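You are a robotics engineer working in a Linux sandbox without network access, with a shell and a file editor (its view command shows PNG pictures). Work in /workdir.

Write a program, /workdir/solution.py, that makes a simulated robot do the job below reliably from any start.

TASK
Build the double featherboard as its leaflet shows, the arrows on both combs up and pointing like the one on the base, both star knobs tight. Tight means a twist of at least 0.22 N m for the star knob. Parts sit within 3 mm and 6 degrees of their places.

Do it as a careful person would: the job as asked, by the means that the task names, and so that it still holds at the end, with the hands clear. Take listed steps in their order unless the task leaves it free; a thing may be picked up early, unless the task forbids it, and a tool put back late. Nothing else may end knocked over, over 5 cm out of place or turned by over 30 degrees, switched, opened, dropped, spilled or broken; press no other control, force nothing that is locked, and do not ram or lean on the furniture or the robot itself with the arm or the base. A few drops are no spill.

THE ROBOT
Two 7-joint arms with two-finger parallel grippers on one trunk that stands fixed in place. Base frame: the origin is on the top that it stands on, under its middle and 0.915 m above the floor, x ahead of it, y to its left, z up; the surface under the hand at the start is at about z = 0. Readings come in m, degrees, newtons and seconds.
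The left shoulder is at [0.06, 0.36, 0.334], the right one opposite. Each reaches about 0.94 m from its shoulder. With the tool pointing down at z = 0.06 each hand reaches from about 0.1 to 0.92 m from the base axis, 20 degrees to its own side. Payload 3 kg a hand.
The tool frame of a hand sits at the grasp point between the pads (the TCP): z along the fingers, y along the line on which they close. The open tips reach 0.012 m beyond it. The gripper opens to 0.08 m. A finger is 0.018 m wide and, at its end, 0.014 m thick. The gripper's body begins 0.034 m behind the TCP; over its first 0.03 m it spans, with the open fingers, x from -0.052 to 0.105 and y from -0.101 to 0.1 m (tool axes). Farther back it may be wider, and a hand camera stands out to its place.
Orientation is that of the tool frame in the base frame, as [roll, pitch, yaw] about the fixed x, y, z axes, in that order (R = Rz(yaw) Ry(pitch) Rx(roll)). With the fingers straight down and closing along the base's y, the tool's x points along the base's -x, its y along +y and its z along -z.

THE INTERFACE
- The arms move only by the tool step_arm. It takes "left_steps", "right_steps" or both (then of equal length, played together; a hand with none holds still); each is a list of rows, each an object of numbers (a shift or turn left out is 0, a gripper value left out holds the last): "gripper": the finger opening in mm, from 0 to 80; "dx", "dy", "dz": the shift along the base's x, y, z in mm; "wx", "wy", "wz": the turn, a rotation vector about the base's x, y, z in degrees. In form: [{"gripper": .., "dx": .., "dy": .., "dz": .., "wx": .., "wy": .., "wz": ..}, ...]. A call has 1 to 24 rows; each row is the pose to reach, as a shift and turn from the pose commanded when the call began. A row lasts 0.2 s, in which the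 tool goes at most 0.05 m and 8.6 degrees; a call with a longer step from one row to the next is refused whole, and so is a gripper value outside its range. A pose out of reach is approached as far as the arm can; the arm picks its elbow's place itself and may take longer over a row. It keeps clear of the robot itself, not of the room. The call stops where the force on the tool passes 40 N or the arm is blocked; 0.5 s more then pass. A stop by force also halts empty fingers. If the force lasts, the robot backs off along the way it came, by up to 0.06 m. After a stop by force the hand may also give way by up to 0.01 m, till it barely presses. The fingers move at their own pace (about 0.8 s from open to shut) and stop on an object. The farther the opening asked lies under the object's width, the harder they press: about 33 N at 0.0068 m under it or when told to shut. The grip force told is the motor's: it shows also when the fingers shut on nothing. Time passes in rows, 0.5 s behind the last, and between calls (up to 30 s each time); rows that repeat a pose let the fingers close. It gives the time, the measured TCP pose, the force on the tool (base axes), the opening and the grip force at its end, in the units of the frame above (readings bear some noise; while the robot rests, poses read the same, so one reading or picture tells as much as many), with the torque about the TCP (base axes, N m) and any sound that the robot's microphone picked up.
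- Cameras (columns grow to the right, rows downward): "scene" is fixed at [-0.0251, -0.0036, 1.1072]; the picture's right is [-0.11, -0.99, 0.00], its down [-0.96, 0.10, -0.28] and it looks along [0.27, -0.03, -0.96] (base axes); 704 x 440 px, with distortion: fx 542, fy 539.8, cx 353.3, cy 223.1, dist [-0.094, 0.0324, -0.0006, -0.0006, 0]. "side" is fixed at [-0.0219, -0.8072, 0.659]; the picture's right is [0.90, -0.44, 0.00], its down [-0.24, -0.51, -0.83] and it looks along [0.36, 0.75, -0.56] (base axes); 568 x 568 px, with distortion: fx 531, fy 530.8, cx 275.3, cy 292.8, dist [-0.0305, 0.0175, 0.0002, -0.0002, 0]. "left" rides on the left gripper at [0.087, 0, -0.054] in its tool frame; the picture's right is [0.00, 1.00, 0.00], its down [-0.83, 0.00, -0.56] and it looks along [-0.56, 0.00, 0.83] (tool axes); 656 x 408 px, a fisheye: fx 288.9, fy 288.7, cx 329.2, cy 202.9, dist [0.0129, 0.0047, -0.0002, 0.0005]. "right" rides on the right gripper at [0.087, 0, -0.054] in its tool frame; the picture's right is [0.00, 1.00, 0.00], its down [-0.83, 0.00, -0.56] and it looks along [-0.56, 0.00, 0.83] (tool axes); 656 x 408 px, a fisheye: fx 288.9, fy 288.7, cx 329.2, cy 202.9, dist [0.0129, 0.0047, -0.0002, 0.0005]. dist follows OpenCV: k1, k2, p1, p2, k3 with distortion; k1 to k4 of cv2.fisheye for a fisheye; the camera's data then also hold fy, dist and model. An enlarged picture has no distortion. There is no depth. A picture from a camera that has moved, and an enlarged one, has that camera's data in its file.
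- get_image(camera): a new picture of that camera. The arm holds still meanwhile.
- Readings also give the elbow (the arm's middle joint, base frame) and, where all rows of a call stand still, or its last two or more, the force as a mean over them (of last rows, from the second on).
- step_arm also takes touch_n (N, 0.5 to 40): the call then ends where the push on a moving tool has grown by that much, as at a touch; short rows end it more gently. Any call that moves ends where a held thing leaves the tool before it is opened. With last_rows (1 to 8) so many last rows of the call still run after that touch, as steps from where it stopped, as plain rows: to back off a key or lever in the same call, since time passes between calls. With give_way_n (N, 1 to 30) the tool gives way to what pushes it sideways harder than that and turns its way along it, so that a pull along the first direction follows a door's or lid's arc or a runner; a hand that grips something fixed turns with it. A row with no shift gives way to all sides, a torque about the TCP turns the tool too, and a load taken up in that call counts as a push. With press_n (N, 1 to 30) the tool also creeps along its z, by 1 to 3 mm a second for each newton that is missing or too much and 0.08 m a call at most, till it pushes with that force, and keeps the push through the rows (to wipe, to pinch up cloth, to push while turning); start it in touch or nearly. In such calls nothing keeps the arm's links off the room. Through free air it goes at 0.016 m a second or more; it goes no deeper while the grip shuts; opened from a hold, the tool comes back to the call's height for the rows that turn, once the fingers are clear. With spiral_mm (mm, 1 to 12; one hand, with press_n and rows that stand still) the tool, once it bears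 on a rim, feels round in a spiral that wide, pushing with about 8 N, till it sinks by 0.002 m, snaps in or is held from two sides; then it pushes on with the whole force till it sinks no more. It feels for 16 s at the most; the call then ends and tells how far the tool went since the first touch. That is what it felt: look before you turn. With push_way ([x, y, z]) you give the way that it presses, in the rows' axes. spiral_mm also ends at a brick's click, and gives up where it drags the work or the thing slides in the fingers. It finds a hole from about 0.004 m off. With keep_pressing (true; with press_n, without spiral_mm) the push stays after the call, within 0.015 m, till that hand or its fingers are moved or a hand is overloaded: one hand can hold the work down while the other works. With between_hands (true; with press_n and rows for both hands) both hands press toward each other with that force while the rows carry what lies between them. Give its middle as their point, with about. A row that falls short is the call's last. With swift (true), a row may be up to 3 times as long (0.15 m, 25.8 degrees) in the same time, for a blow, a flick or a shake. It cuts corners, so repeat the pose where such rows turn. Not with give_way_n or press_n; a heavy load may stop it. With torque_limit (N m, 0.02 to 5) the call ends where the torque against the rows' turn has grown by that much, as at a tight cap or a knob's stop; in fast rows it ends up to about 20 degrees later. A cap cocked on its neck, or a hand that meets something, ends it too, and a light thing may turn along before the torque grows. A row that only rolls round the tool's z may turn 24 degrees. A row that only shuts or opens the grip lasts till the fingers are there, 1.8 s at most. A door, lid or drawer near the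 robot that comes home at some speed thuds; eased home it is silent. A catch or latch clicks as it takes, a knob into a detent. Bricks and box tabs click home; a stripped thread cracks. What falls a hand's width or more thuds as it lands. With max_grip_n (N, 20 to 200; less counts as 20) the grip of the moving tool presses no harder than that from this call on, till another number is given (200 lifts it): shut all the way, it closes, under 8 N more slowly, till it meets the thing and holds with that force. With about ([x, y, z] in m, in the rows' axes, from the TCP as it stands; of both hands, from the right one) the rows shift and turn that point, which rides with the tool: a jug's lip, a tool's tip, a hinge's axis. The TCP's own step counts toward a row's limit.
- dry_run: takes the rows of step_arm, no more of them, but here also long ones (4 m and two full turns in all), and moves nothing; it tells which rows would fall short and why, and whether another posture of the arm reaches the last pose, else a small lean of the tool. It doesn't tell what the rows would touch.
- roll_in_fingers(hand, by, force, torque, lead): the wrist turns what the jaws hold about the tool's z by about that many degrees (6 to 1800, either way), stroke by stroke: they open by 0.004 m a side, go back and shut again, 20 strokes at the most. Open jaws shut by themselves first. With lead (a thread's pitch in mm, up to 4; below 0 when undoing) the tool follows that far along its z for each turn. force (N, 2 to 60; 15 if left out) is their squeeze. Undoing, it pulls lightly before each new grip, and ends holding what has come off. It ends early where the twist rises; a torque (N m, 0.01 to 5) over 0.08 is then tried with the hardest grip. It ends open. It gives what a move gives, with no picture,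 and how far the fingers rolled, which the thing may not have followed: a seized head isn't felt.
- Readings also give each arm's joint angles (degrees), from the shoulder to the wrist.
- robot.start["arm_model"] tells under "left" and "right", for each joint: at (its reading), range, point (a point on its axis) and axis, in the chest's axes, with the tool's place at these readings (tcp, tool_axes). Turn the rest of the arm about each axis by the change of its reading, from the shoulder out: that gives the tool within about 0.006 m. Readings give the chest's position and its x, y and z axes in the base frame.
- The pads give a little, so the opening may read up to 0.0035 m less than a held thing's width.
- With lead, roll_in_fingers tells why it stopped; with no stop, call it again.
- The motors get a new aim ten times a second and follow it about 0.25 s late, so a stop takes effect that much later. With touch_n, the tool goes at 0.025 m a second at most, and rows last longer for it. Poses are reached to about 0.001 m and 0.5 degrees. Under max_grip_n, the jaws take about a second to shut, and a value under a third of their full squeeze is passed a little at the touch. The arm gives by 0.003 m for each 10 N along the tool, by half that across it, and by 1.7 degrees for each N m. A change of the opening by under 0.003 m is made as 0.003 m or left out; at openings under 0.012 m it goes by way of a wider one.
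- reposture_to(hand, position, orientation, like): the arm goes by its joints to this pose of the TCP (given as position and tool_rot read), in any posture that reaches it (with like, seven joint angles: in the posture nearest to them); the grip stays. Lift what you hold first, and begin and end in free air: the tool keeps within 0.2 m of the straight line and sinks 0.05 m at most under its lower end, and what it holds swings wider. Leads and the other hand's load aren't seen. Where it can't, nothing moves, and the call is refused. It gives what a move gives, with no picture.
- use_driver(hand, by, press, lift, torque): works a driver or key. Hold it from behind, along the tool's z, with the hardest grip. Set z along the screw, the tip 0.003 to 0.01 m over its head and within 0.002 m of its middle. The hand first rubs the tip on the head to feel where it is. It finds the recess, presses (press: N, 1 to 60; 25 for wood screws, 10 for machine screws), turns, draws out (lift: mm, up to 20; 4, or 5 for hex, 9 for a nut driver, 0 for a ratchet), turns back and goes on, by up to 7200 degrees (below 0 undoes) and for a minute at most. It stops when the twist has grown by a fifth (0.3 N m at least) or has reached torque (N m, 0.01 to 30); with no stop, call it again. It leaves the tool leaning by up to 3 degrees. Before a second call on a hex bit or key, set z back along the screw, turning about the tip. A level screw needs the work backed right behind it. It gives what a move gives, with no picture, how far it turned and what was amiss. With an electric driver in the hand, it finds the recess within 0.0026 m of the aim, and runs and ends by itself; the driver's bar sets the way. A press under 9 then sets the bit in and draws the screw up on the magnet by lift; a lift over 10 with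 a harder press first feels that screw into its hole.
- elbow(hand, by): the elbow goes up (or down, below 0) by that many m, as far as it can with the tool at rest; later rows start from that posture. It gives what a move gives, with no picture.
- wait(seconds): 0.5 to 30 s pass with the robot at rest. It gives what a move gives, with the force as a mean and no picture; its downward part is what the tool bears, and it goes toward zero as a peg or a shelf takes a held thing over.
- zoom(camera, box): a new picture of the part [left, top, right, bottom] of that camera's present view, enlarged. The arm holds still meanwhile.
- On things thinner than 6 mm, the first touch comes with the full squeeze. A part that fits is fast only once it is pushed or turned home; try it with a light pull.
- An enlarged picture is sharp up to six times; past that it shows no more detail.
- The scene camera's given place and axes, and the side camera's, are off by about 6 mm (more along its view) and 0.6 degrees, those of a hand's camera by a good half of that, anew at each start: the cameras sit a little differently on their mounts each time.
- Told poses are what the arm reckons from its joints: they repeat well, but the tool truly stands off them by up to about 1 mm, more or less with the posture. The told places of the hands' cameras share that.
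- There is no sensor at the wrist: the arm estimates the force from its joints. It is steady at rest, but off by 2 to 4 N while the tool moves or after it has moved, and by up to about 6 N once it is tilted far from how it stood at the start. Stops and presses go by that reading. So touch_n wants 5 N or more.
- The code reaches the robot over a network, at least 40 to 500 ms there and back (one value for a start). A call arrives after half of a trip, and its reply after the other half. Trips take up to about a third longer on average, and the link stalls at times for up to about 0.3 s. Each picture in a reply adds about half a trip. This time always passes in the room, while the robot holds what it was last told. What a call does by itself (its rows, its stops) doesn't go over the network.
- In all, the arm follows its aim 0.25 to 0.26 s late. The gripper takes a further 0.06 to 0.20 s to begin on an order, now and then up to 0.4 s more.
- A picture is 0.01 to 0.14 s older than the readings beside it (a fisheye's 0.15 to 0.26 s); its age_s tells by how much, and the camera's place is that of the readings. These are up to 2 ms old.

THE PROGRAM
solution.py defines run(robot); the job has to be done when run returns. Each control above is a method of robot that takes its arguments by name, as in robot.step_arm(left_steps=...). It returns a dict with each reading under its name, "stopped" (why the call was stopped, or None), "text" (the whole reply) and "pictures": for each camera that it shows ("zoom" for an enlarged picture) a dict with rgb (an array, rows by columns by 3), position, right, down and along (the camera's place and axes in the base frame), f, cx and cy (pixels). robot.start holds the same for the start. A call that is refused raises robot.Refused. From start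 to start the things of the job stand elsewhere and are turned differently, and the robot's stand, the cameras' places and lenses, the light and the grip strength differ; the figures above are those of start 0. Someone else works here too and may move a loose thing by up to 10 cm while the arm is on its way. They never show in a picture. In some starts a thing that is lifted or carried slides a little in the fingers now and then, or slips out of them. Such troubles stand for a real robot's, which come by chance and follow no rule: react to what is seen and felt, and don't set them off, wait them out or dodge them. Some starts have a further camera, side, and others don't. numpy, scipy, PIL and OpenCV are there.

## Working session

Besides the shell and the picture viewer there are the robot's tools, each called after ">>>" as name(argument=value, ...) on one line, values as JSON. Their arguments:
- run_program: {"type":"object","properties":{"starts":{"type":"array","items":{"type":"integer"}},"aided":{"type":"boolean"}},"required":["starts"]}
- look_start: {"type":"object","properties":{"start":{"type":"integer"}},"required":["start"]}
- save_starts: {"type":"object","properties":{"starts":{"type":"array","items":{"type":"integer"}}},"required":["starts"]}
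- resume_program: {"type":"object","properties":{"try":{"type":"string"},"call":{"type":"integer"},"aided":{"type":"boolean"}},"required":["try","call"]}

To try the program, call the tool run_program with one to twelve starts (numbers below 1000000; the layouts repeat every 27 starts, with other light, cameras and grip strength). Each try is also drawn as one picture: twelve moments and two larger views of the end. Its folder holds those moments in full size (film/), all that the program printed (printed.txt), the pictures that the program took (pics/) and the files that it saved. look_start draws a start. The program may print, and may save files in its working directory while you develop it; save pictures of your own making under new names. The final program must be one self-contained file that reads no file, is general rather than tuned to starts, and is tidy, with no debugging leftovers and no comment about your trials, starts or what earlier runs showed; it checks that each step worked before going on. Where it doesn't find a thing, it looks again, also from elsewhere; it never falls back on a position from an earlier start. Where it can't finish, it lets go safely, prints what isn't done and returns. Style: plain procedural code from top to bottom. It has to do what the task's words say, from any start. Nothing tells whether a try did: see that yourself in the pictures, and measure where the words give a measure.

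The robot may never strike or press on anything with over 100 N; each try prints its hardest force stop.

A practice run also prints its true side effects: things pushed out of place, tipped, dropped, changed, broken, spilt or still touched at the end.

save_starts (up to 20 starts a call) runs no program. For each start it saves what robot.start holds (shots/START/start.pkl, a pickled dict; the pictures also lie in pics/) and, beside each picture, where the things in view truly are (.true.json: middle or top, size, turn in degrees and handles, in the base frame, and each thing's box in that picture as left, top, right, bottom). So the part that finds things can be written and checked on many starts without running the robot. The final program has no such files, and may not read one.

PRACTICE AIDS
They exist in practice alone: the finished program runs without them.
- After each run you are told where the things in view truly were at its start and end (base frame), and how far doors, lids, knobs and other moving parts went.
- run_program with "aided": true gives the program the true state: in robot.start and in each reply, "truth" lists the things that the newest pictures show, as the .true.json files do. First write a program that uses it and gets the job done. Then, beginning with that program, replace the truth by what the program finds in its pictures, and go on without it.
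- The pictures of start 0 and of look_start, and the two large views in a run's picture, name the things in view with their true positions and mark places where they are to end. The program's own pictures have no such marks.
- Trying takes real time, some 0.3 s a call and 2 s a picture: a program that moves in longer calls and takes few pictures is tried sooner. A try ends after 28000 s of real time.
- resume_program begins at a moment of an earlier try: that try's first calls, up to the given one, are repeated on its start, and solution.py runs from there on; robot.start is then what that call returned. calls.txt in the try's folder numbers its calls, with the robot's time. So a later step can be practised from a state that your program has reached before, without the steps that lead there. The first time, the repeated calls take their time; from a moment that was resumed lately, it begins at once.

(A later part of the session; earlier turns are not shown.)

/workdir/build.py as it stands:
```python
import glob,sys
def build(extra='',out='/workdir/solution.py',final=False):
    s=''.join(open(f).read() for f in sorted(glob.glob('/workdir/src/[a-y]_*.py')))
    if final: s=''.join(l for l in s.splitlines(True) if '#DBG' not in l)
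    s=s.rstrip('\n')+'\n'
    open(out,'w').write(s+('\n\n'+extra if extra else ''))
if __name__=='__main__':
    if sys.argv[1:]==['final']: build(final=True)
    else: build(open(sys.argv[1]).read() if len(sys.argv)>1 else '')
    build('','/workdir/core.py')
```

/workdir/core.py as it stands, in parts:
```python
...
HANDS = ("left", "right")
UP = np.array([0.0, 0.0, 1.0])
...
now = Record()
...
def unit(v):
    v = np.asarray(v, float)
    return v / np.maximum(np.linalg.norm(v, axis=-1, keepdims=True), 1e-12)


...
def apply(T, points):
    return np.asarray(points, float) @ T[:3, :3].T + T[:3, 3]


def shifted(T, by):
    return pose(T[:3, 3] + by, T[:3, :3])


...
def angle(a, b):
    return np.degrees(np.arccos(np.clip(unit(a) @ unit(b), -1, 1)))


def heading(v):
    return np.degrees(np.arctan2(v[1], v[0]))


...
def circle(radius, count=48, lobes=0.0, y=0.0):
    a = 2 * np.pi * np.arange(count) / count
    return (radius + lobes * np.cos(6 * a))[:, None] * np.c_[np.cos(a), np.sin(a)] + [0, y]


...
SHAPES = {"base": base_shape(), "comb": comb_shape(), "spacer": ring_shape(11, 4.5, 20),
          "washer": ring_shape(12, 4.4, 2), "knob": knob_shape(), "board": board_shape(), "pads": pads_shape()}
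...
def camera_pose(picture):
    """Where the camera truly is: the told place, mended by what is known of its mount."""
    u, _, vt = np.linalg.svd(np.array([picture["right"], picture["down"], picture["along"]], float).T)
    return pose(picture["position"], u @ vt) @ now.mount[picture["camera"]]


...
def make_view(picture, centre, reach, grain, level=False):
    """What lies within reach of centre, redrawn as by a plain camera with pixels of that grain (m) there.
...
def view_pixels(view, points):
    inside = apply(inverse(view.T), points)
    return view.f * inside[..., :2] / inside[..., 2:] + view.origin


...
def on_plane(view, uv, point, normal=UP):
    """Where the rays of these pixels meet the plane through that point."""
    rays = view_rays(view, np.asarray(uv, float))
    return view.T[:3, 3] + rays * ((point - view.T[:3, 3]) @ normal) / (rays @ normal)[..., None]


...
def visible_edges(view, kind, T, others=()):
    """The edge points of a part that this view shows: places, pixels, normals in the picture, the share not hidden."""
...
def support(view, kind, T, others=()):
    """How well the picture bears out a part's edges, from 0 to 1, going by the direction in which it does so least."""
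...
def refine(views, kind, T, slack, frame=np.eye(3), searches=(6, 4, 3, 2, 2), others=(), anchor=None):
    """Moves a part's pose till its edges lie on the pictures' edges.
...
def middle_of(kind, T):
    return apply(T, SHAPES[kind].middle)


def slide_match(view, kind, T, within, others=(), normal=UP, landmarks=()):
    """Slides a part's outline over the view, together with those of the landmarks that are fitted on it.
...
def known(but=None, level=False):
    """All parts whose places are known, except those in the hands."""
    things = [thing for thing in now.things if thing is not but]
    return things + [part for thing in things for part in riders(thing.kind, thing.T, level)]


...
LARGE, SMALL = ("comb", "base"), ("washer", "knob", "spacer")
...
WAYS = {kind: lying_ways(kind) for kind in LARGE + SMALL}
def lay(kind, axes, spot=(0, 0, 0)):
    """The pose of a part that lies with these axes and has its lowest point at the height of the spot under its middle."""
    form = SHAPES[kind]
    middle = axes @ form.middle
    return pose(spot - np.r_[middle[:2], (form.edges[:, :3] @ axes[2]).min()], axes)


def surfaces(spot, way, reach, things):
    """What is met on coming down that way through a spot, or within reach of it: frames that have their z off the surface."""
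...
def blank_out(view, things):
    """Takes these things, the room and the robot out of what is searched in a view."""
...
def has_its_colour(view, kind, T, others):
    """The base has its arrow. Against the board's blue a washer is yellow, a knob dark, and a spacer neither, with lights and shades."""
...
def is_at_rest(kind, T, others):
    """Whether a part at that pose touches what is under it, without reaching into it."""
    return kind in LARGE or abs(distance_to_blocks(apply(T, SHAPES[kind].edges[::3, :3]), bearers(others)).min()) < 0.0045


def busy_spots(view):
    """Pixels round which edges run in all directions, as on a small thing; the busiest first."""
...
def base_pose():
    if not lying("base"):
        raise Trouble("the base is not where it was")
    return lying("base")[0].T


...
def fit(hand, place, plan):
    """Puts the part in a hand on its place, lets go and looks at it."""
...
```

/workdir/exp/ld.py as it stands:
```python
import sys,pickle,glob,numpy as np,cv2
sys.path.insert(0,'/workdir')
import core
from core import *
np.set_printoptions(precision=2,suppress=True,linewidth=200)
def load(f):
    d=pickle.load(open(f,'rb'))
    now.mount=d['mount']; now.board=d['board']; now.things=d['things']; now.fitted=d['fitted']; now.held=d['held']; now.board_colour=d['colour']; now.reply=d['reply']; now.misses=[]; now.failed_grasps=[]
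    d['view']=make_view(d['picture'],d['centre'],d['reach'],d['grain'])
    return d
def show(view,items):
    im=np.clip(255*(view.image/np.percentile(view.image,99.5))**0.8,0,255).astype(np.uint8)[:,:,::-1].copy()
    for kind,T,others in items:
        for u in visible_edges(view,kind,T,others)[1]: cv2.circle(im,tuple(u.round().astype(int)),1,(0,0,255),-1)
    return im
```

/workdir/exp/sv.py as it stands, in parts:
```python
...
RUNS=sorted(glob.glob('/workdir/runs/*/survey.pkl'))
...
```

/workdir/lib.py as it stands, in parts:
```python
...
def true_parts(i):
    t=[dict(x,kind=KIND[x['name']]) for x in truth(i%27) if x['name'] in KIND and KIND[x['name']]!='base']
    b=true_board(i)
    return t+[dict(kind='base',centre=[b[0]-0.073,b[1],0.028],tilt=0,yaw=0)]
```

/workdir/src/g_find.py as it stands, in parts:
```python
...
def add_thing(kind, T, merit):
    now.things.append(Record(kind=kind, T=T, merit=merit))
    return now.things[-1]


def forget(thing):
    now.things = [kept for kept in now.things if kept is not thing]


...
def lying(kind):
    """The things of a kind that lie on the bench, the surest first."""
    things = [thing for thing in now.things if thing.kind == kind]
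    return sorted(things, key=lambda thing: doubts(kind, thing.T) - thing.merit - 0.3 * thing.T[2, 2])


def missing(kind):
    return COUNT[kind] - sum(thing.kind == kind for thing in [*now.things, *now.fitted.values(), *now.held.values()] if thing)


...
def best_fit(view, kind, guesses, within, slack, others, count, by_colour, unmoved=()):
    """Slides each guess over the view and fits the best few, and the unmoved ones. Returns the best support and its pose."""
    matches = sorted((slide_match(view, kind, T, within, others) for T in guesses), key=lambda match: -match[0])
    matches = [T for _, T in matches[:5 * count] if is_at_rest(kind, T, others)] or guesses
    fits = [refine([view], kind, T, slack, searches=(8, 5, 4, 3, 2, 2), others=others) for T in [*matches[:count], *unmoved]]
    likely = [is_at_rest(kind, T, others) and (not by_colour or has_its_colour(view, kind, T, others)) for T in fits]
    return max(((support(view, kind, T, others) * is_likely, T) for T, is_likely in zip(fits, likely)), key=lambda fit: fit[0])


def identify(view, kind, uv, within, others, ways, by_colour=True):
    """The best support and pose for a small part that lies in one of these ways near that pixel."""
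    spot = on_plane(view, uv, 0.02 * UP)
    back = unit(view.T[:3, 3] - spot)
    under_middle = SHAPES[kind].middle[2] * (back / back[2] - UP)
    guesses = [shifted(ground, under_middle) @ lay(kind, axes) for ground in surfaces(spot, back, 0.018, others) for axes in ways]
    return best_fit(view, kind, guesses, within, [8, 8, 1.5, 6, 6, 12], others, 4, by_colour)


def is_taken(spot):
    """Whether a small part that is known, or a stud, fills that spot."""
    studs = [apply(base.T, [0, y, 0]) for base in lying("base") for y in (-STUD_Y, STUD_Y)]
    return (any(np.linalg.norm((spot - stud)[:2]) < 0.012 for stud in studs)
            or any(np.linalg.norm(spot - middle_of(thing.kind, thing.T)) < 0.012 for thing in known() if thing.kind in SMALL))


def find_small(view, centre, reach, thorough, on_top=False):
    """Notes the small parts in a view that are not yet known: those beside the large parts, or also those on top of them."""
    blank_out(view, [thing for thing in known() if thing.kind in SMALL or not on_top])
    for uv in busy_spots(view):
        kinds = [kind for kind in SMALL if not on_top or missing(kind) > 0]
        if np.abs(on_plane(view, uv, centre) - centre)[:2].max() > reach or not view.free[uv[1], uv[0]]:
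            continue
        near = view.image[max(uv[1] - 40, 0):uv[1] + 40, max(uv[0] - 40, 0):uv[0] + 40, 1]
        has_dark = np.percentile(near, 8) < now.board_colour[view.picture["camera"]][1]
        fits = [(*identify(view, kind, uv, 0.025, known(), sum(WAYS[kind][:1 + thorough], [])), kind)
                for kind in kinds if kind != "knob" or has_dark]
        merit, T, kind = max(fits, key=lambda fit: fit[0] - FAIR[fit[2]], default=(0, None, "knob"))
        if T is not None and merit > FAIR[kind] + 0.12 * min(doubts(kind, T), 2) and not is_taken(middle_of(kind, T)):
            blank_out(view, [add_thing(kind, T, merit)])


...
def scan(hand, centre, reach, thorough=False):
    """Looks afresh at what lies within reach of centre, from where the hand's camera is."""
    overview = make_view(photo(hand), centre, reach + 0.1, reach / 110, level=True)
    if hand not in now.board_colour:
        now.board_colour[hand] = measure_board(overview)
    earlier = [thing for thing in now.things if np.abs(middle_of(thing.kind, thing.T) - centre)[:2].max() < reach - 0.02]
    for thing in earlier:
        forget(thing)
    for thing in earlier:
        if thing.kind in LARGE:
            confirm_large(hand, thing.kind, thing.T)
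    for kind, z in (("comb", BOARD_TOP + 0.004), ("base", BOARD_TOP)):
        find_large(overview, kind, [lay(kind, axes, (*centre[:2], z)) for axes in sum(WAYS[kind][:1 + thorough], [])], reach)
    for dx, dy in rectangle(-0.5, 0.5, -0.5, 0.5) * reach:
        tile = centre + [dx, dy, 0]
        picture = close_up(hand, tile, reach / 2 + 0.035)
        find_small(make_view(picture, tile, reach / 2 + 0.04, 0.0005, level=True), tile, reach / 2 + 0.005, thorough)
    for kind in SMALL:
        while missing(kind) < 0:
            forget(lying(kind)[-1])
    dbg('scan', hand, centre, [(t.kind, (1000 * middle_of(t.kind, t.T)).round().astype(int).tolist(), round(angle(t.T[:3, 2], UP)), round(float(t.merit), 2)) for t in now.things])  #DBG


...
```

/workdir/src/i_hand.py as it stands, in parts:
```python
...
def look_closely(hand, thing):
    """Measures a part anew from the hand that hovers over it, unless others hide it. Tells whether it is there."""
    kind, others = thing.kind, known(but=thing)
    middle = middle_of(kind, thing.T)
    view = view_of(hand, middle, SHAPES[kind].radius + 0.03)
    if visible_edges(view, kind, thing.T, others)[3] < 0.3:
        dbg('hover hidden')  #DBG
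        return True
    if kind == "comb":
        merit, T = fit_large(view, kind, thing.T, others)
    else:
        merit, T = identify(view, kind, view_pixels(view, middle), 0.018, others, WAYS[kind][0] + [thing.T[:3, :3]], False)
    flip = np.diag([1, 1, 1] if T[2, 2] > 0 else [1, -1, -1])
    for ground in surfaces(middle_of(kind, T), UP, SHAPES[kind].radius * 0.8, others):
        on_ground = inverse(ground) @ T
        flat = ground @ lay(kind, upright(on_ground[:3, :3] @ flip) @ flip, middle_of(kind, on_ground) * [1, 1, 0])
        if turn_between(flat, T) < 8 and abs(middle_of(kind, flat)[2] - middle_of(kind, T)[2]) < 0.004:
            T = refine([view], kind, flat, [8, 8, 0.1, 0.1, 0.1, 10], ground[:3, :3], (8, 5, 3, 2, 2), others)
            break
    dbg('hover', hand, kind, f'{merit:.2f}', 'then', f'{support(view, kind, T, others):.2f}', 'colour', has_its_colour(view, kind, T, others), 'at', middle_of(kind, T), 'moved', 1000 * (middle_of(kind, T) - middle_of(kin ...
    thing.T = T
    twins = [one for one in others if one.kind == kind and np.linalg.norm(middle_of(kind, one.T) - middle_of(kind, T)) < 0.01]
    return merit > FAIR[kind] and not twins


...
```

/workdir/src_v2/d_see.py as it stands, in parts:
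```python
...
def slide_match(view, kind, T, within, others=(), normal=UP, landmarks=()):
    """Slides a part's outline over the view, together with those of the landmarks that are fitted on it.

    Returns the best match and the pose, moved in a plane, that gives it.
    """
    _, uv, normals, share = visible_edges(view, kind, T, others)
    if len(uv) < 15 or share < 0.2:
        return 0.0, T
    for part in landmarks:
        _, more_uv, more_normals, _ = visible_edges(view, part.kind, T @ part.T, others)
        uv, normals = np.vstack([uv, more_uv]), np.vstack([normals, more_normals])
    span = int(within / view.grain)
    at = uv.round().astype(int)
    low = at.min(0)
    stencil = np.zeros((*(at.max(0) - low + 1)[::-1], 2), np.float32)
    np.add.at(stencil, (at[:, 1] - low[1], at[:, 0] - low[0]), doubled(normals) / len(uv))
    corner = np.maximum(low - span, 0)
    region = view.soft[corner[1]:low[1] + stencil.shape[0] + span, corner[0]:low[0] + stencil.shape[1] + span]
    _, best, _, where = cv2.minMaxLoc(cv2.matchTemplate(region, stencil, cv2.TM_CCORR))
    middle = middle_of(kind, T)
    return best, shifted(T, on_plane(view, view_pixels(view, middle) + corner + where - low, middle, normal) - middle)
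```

View /workdir/viz/a.png

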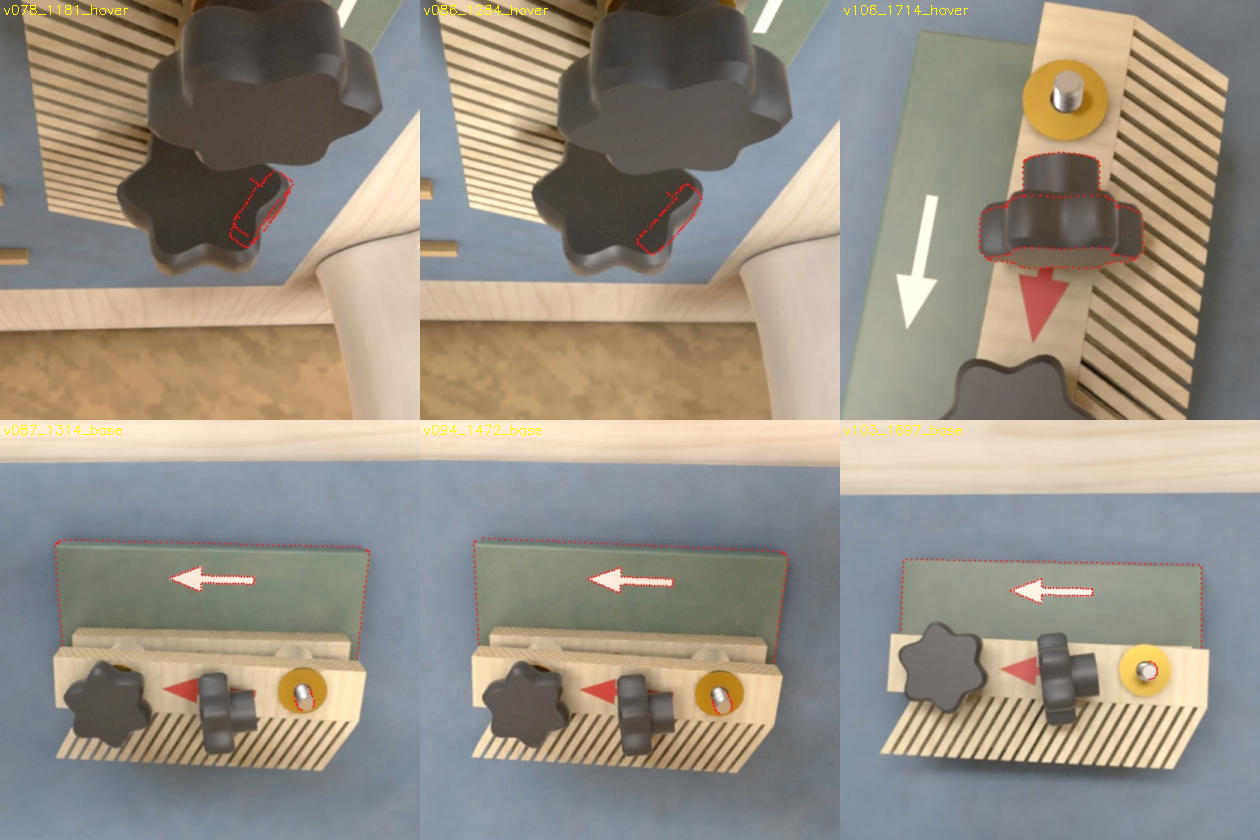

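```bash
cd /workdir/exp; export OMP_NUM_THREADS=1 OPENBLAS_NUM_THREADS=1; cat > k1.py <<'EOF'
from ld import *
d=load('/workdir/runs/035_start72/v078_1181_hover.pkl')
thing=[t for t in now.things if t.kind=='knob'][0]
others=known(but=thing); middle=middle_of('knob',thing.T)
view=make_view(d['picture'],middle,SHAPES['knob'].radius+0.03,d['grain'])
print('middle',middle*1000,'eye',view.T[:3,3]*1000,'share',visible_edges(view,'knob',thing.T,others)[3])
uv=view_pixels(view,middle)
spot=on_plane(view,uv,0.02*UP); back=unit(view.T[:3,3]-spot)
print('spot',spot*1000,back)
for g in surfaces(spot,back,0.018,others): print('ground',g[:3,3]*1000)
print('unmoved',support(view,'knob',thing.T,others), is_at_rest('knob',thing.T,others))
m,T=slide_match(view,'knob',thing.T,0.018,others); print(m,middle_of('knob',T)*1000)
T=refine([view],'knob',thing.T,[8,8,1.5,6,6,12],searches=(8,5,4,3,2,2),others=others); print(support(view,'knob',T,others),middle_of('knob',T)*1000)
cv2.imwrite('/workdir/viz/a.png',np.hstack([show(view,[('knob',thing.T,others)]),show(view,[('knob',T,others)])]))
EOF
python3 k1.py
```

```text
middle [258.25  11.35  92.95] eye [ 278.24 -146.43  157.35] share 0.7337278106508875
spot [235.62 190.05  20.  ] [ 0.12 -0.92  0.38]
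ground [252.77  54.62  75.28]
ground [233.14 209.65  12.  ]
ground [235.62 190.05  20.  ]
unmoved 0.08232041404500266 True
0.4794972836971283 [260.03   8.56  92.95]
0.12616466296738338 [258.91   9.72  92.9 ]
```

```bash
cd /workdir/exp; export OMP_NUM_THREADS=1 OPENBLAS_NUM_THREADS=1; cat >> k1.py <<'EOF'
m,T0=slide_match(view,'knob',thing.T,0.018,others)
T=refine([view],'knob',T0,[8,8,1.5,6,6,12],searches=(8,5,4,3,2,2),others=others); print(support(view,'knob',T,others),middle_of('knob',T)*1000,is_at_rest('knob',T,others))
guesses=[shifted(g,SHAPES['knob'].middle[2]*(back/back[2]-UP))@lay('knob',a) for g in surfaces(spot,back,0.018,others) for a in WAYS['knob'][0]+[thing.T[:3,:3]]]
ms=sorted((slide_match(view,'knob',G,0.018,others) for G in guesses),key=lambda m:-m[0])
for m,G in ms[:24]: print(round(m,2),middle_of('knob',G)*1000,round(angle(G[:3,2],UP)),is_at_rest('knob',G,others))
cv2.imwrite('/workdir/viz/a.png',np.hstack([show(view,[('knob',thing.T,others)]),show(view,[('knob',T,others)])]))
EOF
python3 k1.py
```

```text
middle [258.25  11.35  92.95] eye [ 278.24 -146.43  157.35] share 0.7337278106508875
spot [235.62 190.05  20.  ] [ 0.12 -0.92  0.38]
ground [252.77  54.62  75.28]
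ground [233.14 209.65  12.  ]
ground [235.62 190.05  20.  ]
unmoved 0.08232041404500266 True
0.4794972836971283 [260.03   8.56  92.95]
0.12616466296738338 [258.91   9.72  92.9 ]
0.6221676277704803 [260.09   9.08  92.53] True
0.46 [196.05 198.66  34.92] 52 False
0.45 [189.58 226.6   26.92] 52 True
0.45 [218.03 164.44  26.92] 52 True
0.4 [222.86 145.78  34.92] 52 False
0.38 [220.78 152.75  26.92] 52 True
0.37 [235.   257.33  24.  ] 0 True
0.37 [219.11 152.75  26.92] 52 True
0.37 [227.04  93.99  34.92] 52 True
0.36 [225.48 199.47  29.91] 90 True
0.34 [231.39 230.19  32.  ] 0 False
0.34 [203.93 209.75  34.92] 52 False
0.34 [222.75 110.97  26.92] 52 True
0.34 [198.7  197.22  34.92] 52 True
0.33 [224.8  184.09  29.91] 90 True
0.32 [225.6  236.74  32.  ] 180 False
0.32 [229.4  201.67  26.92] 52 True
0.32 [241.15 226.76  32.  ] 0 False
0.32 [226.97 209.51  32.  ] 180 True
0.32 [222.44 187.7   26.92] 52 True
0.32 [222.28 195.57  29.91] 90 True
0.32 [227.01 138.53  24.  ] 0 True
0.32 [226.71 164.2   34.92] 52 False
0.32 [220.61 153.78  26.92] 52 True
0.31 [221.01 134.22  26.92] 52 True
```

View /workdir/viz/a.png

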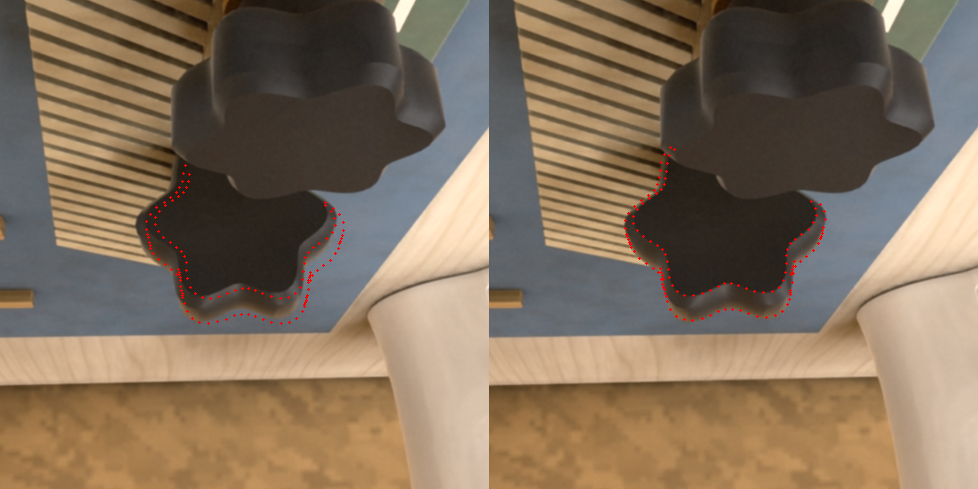

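```bash
cd /workdir; export OMP_NUM_THREADS=1 OPENBLAS_NUM_THREADS=1; cat > exp/k2.py <<'EOF'
from ld import *
import time
for f in ['v075_1166','v079_1211','v083_1266','v087_1314','v090_1409','v094_1472','v097_1572','v100_1611','v103_1697']:
    d=load(f'/workdir/runs/035_start72/{f}_base.pkl')
    now.things=[t for t in now.things if t.kind=='base']; now.things[0].T=d['items'][0][1]
    target=apply(base_pose(),[0,0,0.066])
    view=make_view(d['picture'],target,0.13,max(0.13/280,np.linalg.norm(target-camera_pose(d['picture'])[:3,3])/800))
    t=time.time(); find_small(view,target,0.1,True,True)
    print(f,[(t.kind,(1000*middle_of(t.kind,t.T)).round().astype(int).tolist(),round(angle(t.T[:3,2],UP)),round(float(t.merit),2)) for t in now.things[1:]],round(time.time()-t,1))
EOF
python3 build.py; cd exp; python3 k2.py; cd ..; python3 - <<'EOF'
p='src/g_find.py'; s=open(p).read()
old=s[s.index('def identify('):s.index('def is_taken(')]
new='''def identify(view, kind, uv, within, others, ways, earlier=()):
    """The best support and pose for a small part near that pixel that lies in one of these ways, or about as it did earlier."""
    spot, guesses = on_plane(view, uv, 0.02 * UP), list(earlier)
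    for ground, axes in itertools.product(surfaces(spot, unit(view.T[:3, 3] - spot), 0.018, others), ways):
        T = ground @ lay(kind, axes)
        guesses.append(shifted(T, on_plane(view, uv, middle_of(kind, T), ground[:3, 2]) - middle_of(kind, T)))
    return best_fit(view, kind, guesses, within, [8, 8, 1.5, 6, 6, 12], others, 4, by_colour=not earlier)


'''
open(p,'w').write(s.replace(old,new))
p='src/i_hand.py'; s=open(p).read()
s=s.replace("others, WAYS[kind][0] + [thing.T[:3, :3]], False)","others, WAYS[kind][0], earlier=[thing.T])")
open(p,'w').write(s)
EOF
python3 build.py; cd exp; echo new; python3 k2.py
```

```text
v075_1166 [('knob', [255, 11, 98], 91, 0.42)] 1.7
v079_1211 [('knob', [259, 11, 93], 90, 0.46)] 1.4
v083_1266 [('knob', [258, 11, 94], 90, 0.46)] 1.7
v087_1314 [('knob', [259, 11, 93], 91, 0.43)] 1.4
v090_1409 [('knob', [258, 12, 93], 91, 0.56)] 1.7
v094_1472 [('knob', [256, 11, 95], 90, 0.27)] 1.7
v097_1572 [] 10.6
v100_1611 [('knob', [256, 11, 95], 91, 0.3)] 1.4
v103_1697 [('knob', [216, -64, 44], 72, 0.34)] 15.1
new
v075_1166 [('knob', [253, 10, 102], 89, 0.39)] 1.7
v079_1211 [('knob', [249, 10, 93], 91, 0.3)] 1.5
v083_1266 [('knob', [258, 11, 94], 90, 0.48)] 1.8
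v087_1314 [('knob', [250, 10, 93], 91, 0.31)] 1.5
v090_1409 [('knob', [253, 11, 93], 91, 0.31)] 1.9
v094_1472 [('knob', [257, 11, 95], 89, 0.43)] 1.9
v097_1572 [] 16.7
v100_1611 [('knob', [257, 11, 95], 90, 0.34)] 1.9
v103_1697 [('knob', [216, -64, 44], 72, 0.34)] 16.1
```

```bash
cd /workdir/exp; export OMP_NUM_THREADS=1 OPENBLAS_NUM_THREADS=1; cat > k3.py <<'EOF'
from ld import *
import time
ims=[]
for f in ['v079_1211','v097_1572','v103_1697']:
    d=load(f'/workdir/runs/035_start72/{f}_base.pkl')
    now.things=[t for t in now.things if t.kind=='base']; now.things[0].T=d['items'][0][1]
    target=apply(base_pose(),[0,0,0.066])
    view=make_view(d['picture'],target,0.13,max(0.13/280,np.linalg.norm(target-camera_pose(d['picture'])[:3,3])/800))
    blank_out(view,[t for t in known() if t.kind in SMALL])
    true=view_pixels(view,np.array([0.2595,0.011,0.0935]))
    spots=busy_spots(view); dist=np.linalg.norm(spots-true,axis=1)*view.grain
    print(f,'grain',view.grain,'spots',len(spots),[(k,round(1000*dist[k])) for k in np.argsort(dist)[:3]])
    uv=spots[dist.argmin()]; others=known(); kind='knob'
    spot=on_plane(view,uv,0.02*UP); gs=[]
    for ground,axes in itertools.product(surfaces(spot,unit(view.T[:3,3]-spot),0.018,others),sum(WAYS[kind],[])):
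        T=ground@lay(kind,axes); gs.append(shifted(T,on_plane(view,uv,middle_of(kind,T),ground[:3,2])-middle_of(kind,T)))
    ms=sorted((slide_match(view,kind,G,0.025,others) for G in gs),key=lambda m:-m[0])
    items=[]
    for m,G in ms[:10]:
        T=refine([view],kind,G,[8,8,1.5,6,6,12],searches=(8,5,4,3,2,2),others=others)
        print('  ',round(m,2),middle_of(kind,G)*1000,round(angle(G[:3,2],UP)),round(heading(G[:3,2])),is_at_rest(kind,G,others),'->',round(support(view,kind,T,others),2),middle_of(kind,T)*1000,is_at_rest(kind,T,others),has_its_colour(view,kind,T,others))
        items.append((kind,T,others))
    im=show(view,items[:1])
    for u in spots: cv2.circle(im,tuple(int(x) for x in u),4,(0,255,0),1)
    ims.append(cv2.resize(im,(500,500)))
cv2.imwrite('/workdir/viz/a.png',np.hstack(ims))
EOF
python3 k3.py
```

```text
v079_1211 grain 0.0004642857142857143 spots 6 [(np.int64(0), 14), (np.int64(1), 64), (np.int64(4), 68)]
   0.45 [257.41  11.16  92.61] 90 -90 True -> 0.27 [257.86  10.94  92.77] True True
   0.39 [249.08  10.73  92.61] 90 90 True -> 0.3 [249.42  10.33  92.6 ] True True
   0.37 [234.92  19.13  95.1 ] 114 -180 True -> 0.19 [235.37  18.89  94.99] True False
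   0.33 [234.1   12.78  96.92] 114 -180 True -> 0.14 [234.68  12.85  96.95] True False
   0.31 [268.07 -23.57  92.97] 70 60 True -> 0.16 [267.65 -23.42  93.03] True True
   0.31 [270.5  -19.88  95.1 ] 115 -120 True -> 0.11 [270.36 -19.6   95.1 ] True True
   0.31 [274.2   21.21  91.08] 70 60 True -> 0.08 [273.56  20.94  91.1 ] True True
   0.31 [275.7  -10.78  92.61] 90 60 True -> 0.08 [275.52 -10.78  92.72] True True
   0.3 [269.95 -19.68  96.92] 115 -120 True -> 0.14 [269.3  -19.35  96.86] True True
   0.3 [266.67  18.91  89.6 ] 51 -135 True -> 0.18 [266.6   18.99  89.72] True True
v097_1572 grain 0.0004642857142857143 spots 6 [(np.int64(0), 9), (np.int64(2), 55), (np.int64(1), 61)]
   0.95 [278.53 -19.25  59.  ] 90 60 False -> 0.4 [278.23 -19.    58.96] False False
   0.79 [247.58  12.37  59.  ] 91 0 False -> 0.04 [247.55  13.25  58.99] False True
   0.76 [260.49  12.44  59.  ] 89 -180 False -> 0.0 [260.15  12.35  58.98] False True
   0.71 [282.48 -13.77  59.  ] 90 -120 False -> 0.24 [282.16 -13.79  58.95] False False
   0.63 [278.54 -21.73  59.  ] 90 75 False -> 0.14 [279.04 -21.69  59.  ] False False
   0.61 [279.61 -14.07  63.28] 115 -120 False -> 0.06 [279.17 -13.82  63.32] False False
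   0.6 [279.63  16.19  56.  ] 24 -180 False -> 0.0 [279.63  16.19  56.  ] False True
   0.6 [257.58  -0.49  59.  ] 90 90 False -> 0.29 [257.46  -0.26  59.  ] False True
   0.59 [282.23 -13.16  61.47] 115 -120 False -> 0.11 [282.27 -13.43  61.42] False False
   0.58 [257.62  -2.01  56.01] 52 89 False -> 0.28 [257.73  -1.45  56.01] False True
v103_1697 grain 0.0004642857142857143 spots 8 [(np.int64(0), 9), (np.int64(2), 39), (np.int64(3), 56)]
   0.77 [246.52  12.28  58.96] 91 0 False -> 0.08 [247.08  13.33  58.93] False True
   0.7 [281.14 -13.36  58.96] 90 -120 False -> 0.0 [281.5  -13.36  58.92] False False
   0.7 [281.29 -13.47  57.43] 70 -120 False -> 0.0 [281.5  -13.15  57.43] False False
   0.7 [256.46  12.2   58.96] 91 15 False -> 0.17 [256.95  12.66  58.96] False True
   0.63 [278.1  -21.31  58.96] 90 75 False -> 0.17 [278.4  -21.6   58.96] False False
   0.61 [281.4  -13.2   61.43] 115 -120 False -> 0.1 [281.35 -13.23  61.4 ] False False
   0.61 [256.42   4.74  57.43] 70 -90 False -> 0.25 [256.54   4.43  57.41] False True
   0.61 [278.76 -14.04  63.24] 115 -120 False -> 0.1 [278.52 -13.67  63.27] False False
   0.58 [256.46  11.7   58.96] 90 -90 False -> 0.37 [256.09  11.87  58.96] False True
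   0.58 [265.31  12.56  61.43] 114 180 False -> 0.14 [264.96  13.78  61.43] False True
```

View /workdir/viz/a.png

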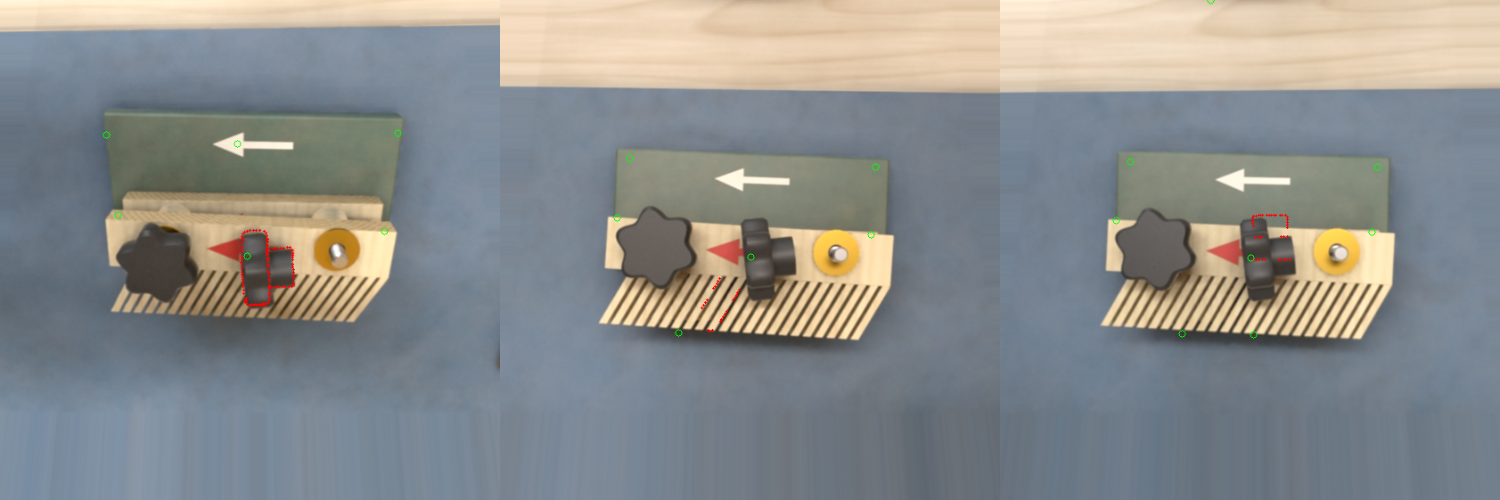

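```bash
cd /workdir; export OMP_NUM_THREADS=1 OPENBLAS_NUM_THREADS=1; python3 - <<'EOF'
p='src/g_find.py'; s=open(p).read()
a='''    matches = [T for _, T in matches[:5 * count] if is_at_rest(kind, T, others)] or guesses
    fits = [refine([view], kind, T, slack, searches=(8, 5, 4, 3, 2, 2), others=others) for T in [*matches[:count], *unmoved]]
'''
b='''    matches = list(itertools.islice((T for _, T in matches if is_at_rest(kind, T, others)), count)) or guesses[:1]
    fits = [refine([view], kind, T, slack, searches=(8, 5, 4, 3, 2, 2), others=others) for T in [*matches, *unmoved]]
'''
assert a in s; s=s.replace(a,b)
a='''    for uv in busy_spots(view):
        kinds = [kind for kind in SMALL if not on_top or missing(kind) > 0]
'''
b='''    kinds = [kind for kind in SMALL if not on_top or missing(kind) > 0]
    for uv in busy_spots(view):
'''
assert a in s; s=s.replace(a,b)
a='''    for kind in SMALL:
        while missing(kind) < 0:
            forget(lying(kind)[-1])
'''
assert a in s; s=s.replace(a,'')
b='''            blank_out(view, [add_thing(kind, T, merit)])
'''
assert b in s; s=s.replace(b,b+a.replace('SMALL','kinds'))
open(p,'w').write(s)
p='src/d_see.py'; s=open(p).read()
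a='''    return best, shifted(T, on_plane(view, view_pixels(view, middle) + corner + where - low, middle, normal) - middle)
'''
b='''    found = on_plane(view, view_pixels(view, middle) + corner + where - low, middle, normal)
    return best * min(1.0, share / 0.5), shifted(T, found - middle)
'''
assert a in s; s=s.replace(a,b)
open(p,'w').write(s)
EOF
python3 build.py; cd exp; python3 k2.py; ls; cat c3.py | head -40
```

```text
v075_1166 [('knob', [253, 10, 102], 89, 0.39)] 23.9
v079_1211 [('knob', [211, 69, 46], 74, 0.28)] 15.9
v083_1266 [('knob', [258, 11, 94], 90, 0.48)] 17.4
v087_1314 [('knob', [211, 69, 46], 74, 0.28)] 14.8
v090_1409 [('knob', [216, -64, 44], 72, 0.32)] 13.2
v094_1472 [('knob', [257, 11, 95], 89, 0.43)] 17.9
v097_1572 [('knob', [259, 11, 92], 92, 0.55)] 15.4
v100_1611 [('knob', [208, -64, 47], 74, 0.28)] 17.0
v103_1697 [('knob', [258, 12, 92], 93, 0.53)] 12.1
_x.py
b1.py
b2.py
b3.py
b4.py
bd.py
bd2.py
c1.py
c2.py
c3.py
collect1.py
common.py
drops.py
e1.py
fake.py
fing.py
fing2.py
fing3.py
fing4.py
fing5.py
k1.py
k2.py
k3.py
ld.py
lv.py
p1.py
p1.sh
p1a.txt
p1b.txt
p2.py
phys1.py
phys2.py
phys2lib.py
rows.pkl
rows0.pkl
rows1.pkl
s1.py
s2.py
s3.py
s4.py
s5.py
s6.py
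sub.py
sv.py
t1.py
t2.py
trueup.py
w1.py
w2.py
from fake import *
import core
core.settle=lambda:None
def case(run,name,state,centre,keep=None):
    hand,full=setup(run,name,state); now.held=dict.fromkeys(HANDS); now.seat={h:pose([0.087,0,-0.054]) for h in HANDS}
    base=lying('base')[0]
    now.things=[t for t in now.things if t is base or np.linalg.norm(t.T[:2,3]-base.T[:2,3])>0.1]
    confirm=fit_large(core.view_of(hand,base.T[:3,3],0.125),'base',base.T,[]); base.T=confirm[1]
    return hand,base
ims=[]
for run,name,state in (('030_start81','133','v009'),('030_start88','170','v020'),('030_start96','130','v012')):
    hand,base=case(run,name,state,None); t=time.time()
    core.find_comb_on_base(hand,base.T); print(run,round(time.time()-t),'s', list(now.fitted))
    th=now.things[-1]; t=time.time()
    P=apply(inverse(base.T)@th.T,SHAPES['comb'].edges[:,:3]); print('  in base frame',1000*P.min(0),1000*P.max(0),(inverse(base.T)@th.T)[:3,:3].round(2).tolist())
    print('  grips',len(grips_on('comb',th.T,obstacles(but=th))))
    p=plan_shoving(th); print('  shove',p and (p.hand,p.way*p.distance*1000,apply(inverse(base.T),p.at[:3,3])*1000,angle(p.at[:3,2],-UP),p.cost),round(time.time()-t),'s')
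    v=make_view(core.view_of(hand,base.T[:3,3],0.15).picture,base.T[:3,3]+0.03*UP,0.13,0.0006)
    im=show(v,[('comb',th.T,())])
    if p:
        a,b=view_pixels(v,np.array([p.at[:3,3]-0.012*UP,p.at[:3,3]-0.012*UP+p.way*p.distance])).round().astype(int)
        cv2.arrowedLine(im,tuple(a),tuple(b),(0,255,0),2)
    ims.append(im)
cv2.imwrite('/workdir/viz/a.png',np.hstack(ims))
```

```bash
cd /workdir; export OMP_NUM_THREADS=1 OPENBLAS_NUM_THREADS=1; cat exp/lv.py | head -30; cat exp/fake.py; cat exp/s6.py | head -40; cat exp/s5.py | head -50; ls shots | wc -l
```

```text
"""lv.py run:pic:x:y ... level views of saved pictures -> viz/a.png"""
from ld import *
import json
from PIL import Image
def pic(run,name):
    d=glob.glob(f'/workdir/runs/{run}')[0]; f=glob.glob(f'{d}/pics/{name}*.png')[0]
    j=json.load(open(f[:-4]+'.json')); j['rgb']=np.array(Image.open(f).convert('RGB')); j.setdefault('f',j.get('fx')); j['camera']='left'; j['hiders']=[]
    return j
if __name__=='__main__':
    now.mount={'left':np.eye(4)}
    ims=[]
    for a in sys.argv[1:]:
        run,name,x,y=a.split(':'); v=make_view(pic(run,name),np.array([float(x),float(y),0.03]),0.12,0.00057,level=True)
        im=show(v,[]); cv2.putText(im,a,(3,14),0,0.45,(0,255,255)); ims.append(im)
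    while len(ims)%3: ims.append(ims[0]*0)
    cv2.imwrite('/workdir/viz/a.png',np.vstack([np.hstack(ims[i:i+3]) for i in range(0,len(ims),3)]))
"""Offline stand-in for the cameras: serves the pictures that a run saved."""
from lv import *
import os,time
def setup(run,name,statefile=None,hand=None):
    d=glob.glob(f'/workdir/runs/{run}')[0]
    st=load(glob.glob(f'{d}/{statefile}*.pkl')[0])
    for k,p in now.fitted.items(): p.spot=[q.spot for q in PLACES if q.name==k][0]
    files=sorted(glob.glob(f'{d}/pics/*.png')); i=[k for k,f in enumerate(files) if os.path.basename(f).startswith(name)][0]
    full=pic(run,name); hand=hand or ('left' if 'left' in files[i] else 'right'); full['camera']=hand
    pics=[full]
    for f in files[max(i-8,0):i+14]:
        p=pic(run,os.path.basename(f)[:-4]); p['camera']=hand
        if np.linalg.norm(np.array(p['position'])-full['position'])<0.002: pics.append(p)
    def close_up(camera,centre,reach):
        ring=centre+np.c_[circle(reach*0.75,8),np.zeros(8)]
        return max(pics,key=lambda p:(in_picture(p,pixels(p,ring)).mean(),p['f']))
    core.close_up=close_up; core.photo=lambda c:full; core.eye=lambda c:camera_pose(full); core.draw=lambda *a:None
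    now.spot=np.zeros(3)
    return hand,full
def tell(): return [(t.kind,(1000*middle_of(t.kind,t.T)).round().astype(int).tolist(),round(angle(t.T[:3,2],UP)),round(float(t.merit),2)) for t in now.things]
from sv import *
def fake(d):
    def photo(h): return d['pics'][h][0][1]
    def close_up(h,c,reach):
        if reach==0.125: return photo(h)
        return min(d['pics'][h][1:],key=lambda p:np.linalg.norm(p[0]-c))[1]
    core.photo=photo; core.close_up=close_up; core.eye=lambda h: camera_pose(photo(h))
    now.held=dict.fromkeys(HANDS); now.board_colour={}
for f in RUNS[int(sys.argv[1])::2]:
    i,d=load(f); fake(d); t=time.time()
    for h in HANDS: scan(h,d['pics'][h][0][0],0.22)
    o=[]; left=list(now.things)
    for p in true_parts(i):
        c=[th for th in left if th.kind==p['kind'] and np.linalg.norm(middle_of(th.kind,th.T)[:2]-p['centre'][:2])<0.02]
        if not c: o.append('MISS '+p['kind']+str(p['centre'])); continue
        th=c[0]; left=[x for x in left if x is not th]; tilt=angle(th.T[:3,2],UP)
        e=(middle_of(th.kind,th.T)-p['centre'])*1000
        o.append(f"{p['kind'][0]}{th.merit:.2f}/{np.linalg.norm(e[:2]):.0f}/{e[2]:.0f}"+(f" TILT{tilt:.0f}vs{p['tilt']}" if abs(tilt-p['tilt'])>8 else ''))
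    print(i,round(time.time()-t),*o,['FALSE %s %.2f %s'%(x.kind,x.merit,x.T[:3,3]) for x in left])
    for k,x in enumerate(left):
        h='right' if x.T[1,3]<now.board[1,3] else 'left'; c=middle_of(x.kind,x.T)
        v=make_view(core.close_up(h,c,0.1),c,0.04,0.0003,True); im=toim(v)
        for q in visible_edges(v,x.kind,x.T)[1]: cv2.circle(im,tuple(q.round().astype(int)),1,(0,0,255),-1)
        cv2.imwrite(f'/workdir/viz/f_{i}_{k}.png',im)
from sv import *
from mont import mont
rows=sum((pickle.load(open(f'rows{k}.pkl','rb')) for k in (0,1)),[]); ims=[]
def add(i,r,k):
    im=cv2.resize(r[k][3],None,fx=2,fy=2); cv2.putText(im,f'{i} {k} {r[k][0]:.2f}',(2,14),0,0.5,(0,255,255)); ims.append(im)
for k in ('spacer','knob'):
    for i,t,r,X in sorted([x for x in rows if not x[1]],key=lambda x:-x[2][k][0])[:8]: add(i,r,k)
    for i,t,r,X in sorted([x for x in rows if x[1] and x[1]['kind']==k and x[1]['tilt']<10],key=lambda x:x[2][k][0])[:4]: add(i,r,k)
    for i,t,r,X in sorted([x for x in rows if x[1] and x[1]['kind']==k and x[1]['tilt']>10],key=lambda x:x[2][k][0])[:4]: add(i,r,k)
mont(ims,8,220,'/workdir/viz/a.png',False)
27
```

```bash
cd /workdir; export OMP_NUM_THREADS=1 OPENBLAS_NUM_THREADS=1; cat exp/sv.py; python3 - <<'EOF'
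p='src/g_find.py'; s=open(p).read()
a='''    return best_fit(view, kind, guesses, within, [8, 8, 1.5, 6, 6, 12], others, 4, by_colour=not earlier)
'''
b='''    slack = [8, 8, 1.5, 6, 6, 12]
    merit, T = best_fit(view, kind, guesses, within, slack, others, 4, not earlier)
    if 0.18 < merit < 0.45:
        # Edges that run close together may have caught the wrong neighbours.
        beside = [shifted(T, [*step, 0]) for step in circle(0.0018, 4)]
        merit, T = max([(merit, T), best_fit(view, kind, [T], 0.004, slack, others, 1, not earlier, beside)], key=lambda fit: fit[0])
    return merit, T
'''
assert a in s; s=s.replace(a,b)
open(p,'w').write(s)
EOF
python3 build.py; cd exp; python3 k2.py
```

```text
import sys; sys.path.insert(0,'/workdir')
from core import *
import core
from lib import *
import time
np.set_printoptions(precision=2,suppress=True,linewidth=160)
RUNS=sorted(glob.glob('/workdir/runs/*/survey.pkl'))
def load(f):
    d=pickle.load(open(f,'rb')); now.board=d['board']; now.mount=d['mount']; now.things=[]
    return int(f.split('start')[1].split('/')[0]),d
def board_fit(d):
    views=[make_view(d['pics'][h][0][1],d['pics'][h][0][0],0.3,0.0015,True) for h in HANDS]
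    now.board=refine(views,'board',now.board,[20,20,0.1,0.05,0.05,2],searches=(16,12,8,4,3,2))
    return views
def toim(v): return np.clip(255*(v.image/np.percentile(v.image,99.5))**0.8,0,255).astype(np.uint8)[:,:,::-1].copy()
NS=types.SimpleNamespace
def board_colour(views):
    now.board_colour={}
    for v in views:
        now.board_colour[v.picture['camera']]=np.median(v.image[silhouette(v,'board',now.board,-0.01)&v.valid],0)+4
def large(views):
    things=[]
    for v in views[:1]:
        c=on_plane(v,[v.half,v.half],np.array([0,0,0.012]))
        for kind,n in (('comb',2),('base',1)):
            for k in range(n):
                blank_out(v,things)
                s,T=max((slide_match(v,kind,lay(kind,R,c+[0,0,0.008*(kind=='comb')]),0.3) for R in lying_ways(kind)[0]),key=lambda m:m[0])
                things.append(NS(kind=kind,T=refine([v],kind,T,[8,8,1,1,1,5]),s=s))
    return things
v075_1166 [('knob', [252, 12, 102], 91, 0.44)] 14.5
v079_1211 [('knob', [211, 69, 46], 74, 0.28)] 13.7
v083_1266 [('knob', [258, 11, 94], 90, 0.48)] 23.8
v087_1314 [('knob', [211, 69, 46], 74, 0.28)] 18.3
v090_1409 [('knob', [216, -64, 44], 72, 0.32)] 19.0
v094_1472 [('knob', [258, 11, 95], 92, 0.49)] 22.3
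v097_1572 [('knob', [259, 11, 92], 92, 0.55)] 11.2
v100_1611 [('knob', [258, 11, 95], 92, 0.46)] 16.6
v103_1697 [('knob', [258, 12, 92], 93, 0.53)] 15.1
```

```bash
cd /workdir; export OMP_NUM_THREADS=1 OPENBLAS_NUM_THREADS=1; python3 - <<'EOF'
p='src/g_find.py'; s=open(p).read()
i=s.index("    slack = [8, 8, 1.5, 6, 6, 12]\n"); j=s.index("def is_taken(")
s=s[:i]+"    return best_fit(view, kind, guesses, within, [8, 8, 1.5, 6, 6, 12], others, 4, by_colour=not earlier)\n\n\n"+s[j:]
a="            blank_out(view, [add_thing(kind, T, merit)])\n"
b="            share_in_sight = visible_edges(view, kind, T, known())[3]\n            blank_out(view, [add_thing(kind, T, merit * share_in_sight)])\n"
assert a in s; s=s.replace(a,b)
open(p,'w').write(s)
EOF
python3 build.py; cd exp; python3 k2.py > k2.txt &
cd /workdir/exp; cat > s7.py <<'EOF'
from sv import *
core.dbg=lambda *a:None; core.settle=lambda:None
def fake(d):
    def photo(h): return d['pics'][h][0][1]
    def close_up(h,c,reach):
        if reach==0.125: return photo(h)
        return min(d['pics'][h][1:],key=lambda p:np.linalg.norm(p[0]-c))[1]
    core.photo=photo; core.close_up=close_up; core.eye=lambda h: camera_pose(photo(h))
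    now.held=dict.fromkeys(HANDS); now.board_colour={}; now.fitted={}; now.misses=[]
print(len(RUNS))
for f in RUNS:
    i,d=load(f); fake(d); t=time.time()
    for h in HANDS: scan(h,d['pics'][h][0][0],0.22)
    o=[]; left=list(now.things)
    for p in true_parts(i):
        c=[th for th in left if th.kind==p['kind'] and np.linalg.norm(middle_of(th.kind,th.T)[:2]-p['centre'][:2])<0.02]
        if not c: o.append('MISS '+p['kind']+str(p['centre'])); continue
        th=c[0]; left=[x for x in left if x is not th]; tilt=angle(th.T[:3,2],UP)
        e=(middle_of(th.kind,th.T)-p['centre'])*1000
        o.append(f"{p['kind'][0]}{th.merit:.2f}/{np.linalg.norm(e[:2]):.0f}"+(f" TILT{tilt:.0f}vs{p['tilt']}" if abs(tilt-p['tilt'])>8 else ''))
    print(i,round(time.time()-t),*o,['FALSE %s %.2f %s'%(x.kind,x.merit,x.T[:3,3]) for x in left],flush=True)
EOF
timeout 560 python3 s7.py; wait; cat k2.txt
```

```text
v075_1166 [('knob', [253, 10, 102], 89, 0.39)] 24.2
v079_1211 [('knob', [211, 69, 46], 74, 0.28)] 21.8
v083_1266 [('knob', [258, 11, 94], 90, 0.48)] 21.7
v087_1314 [('knob', [211, 69, 46], 74, 0.28)] 21.2
v090_1409 [('knob', [216, -64, 44], 72, 0.32)] 17.7
v094_1472 [('knob', [257, 11, 95], 89, 0.43)] 19.4
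v097_1572 [('knob', [259, 11, 92], 92, 0.55)] 10.8
v100_1611 [('knob', [208, -64, 47], 74, 0.28)] 15.4
v103_1697 [('knob', [258, 12, 92], 93, 0.53)] 14.3Traceback (most recent call last):
  File "/workdir/exp/s7.py", line 1, in <module>
    from sv import *
  File "/workdir/exp/sv.py", line 16, in <module>
    NS=types.SimpleNamespace
       ^^^^^
NameError: name 'types' is not defined. Did you mean: 'type'? Or did you forget to import 'types'?
```

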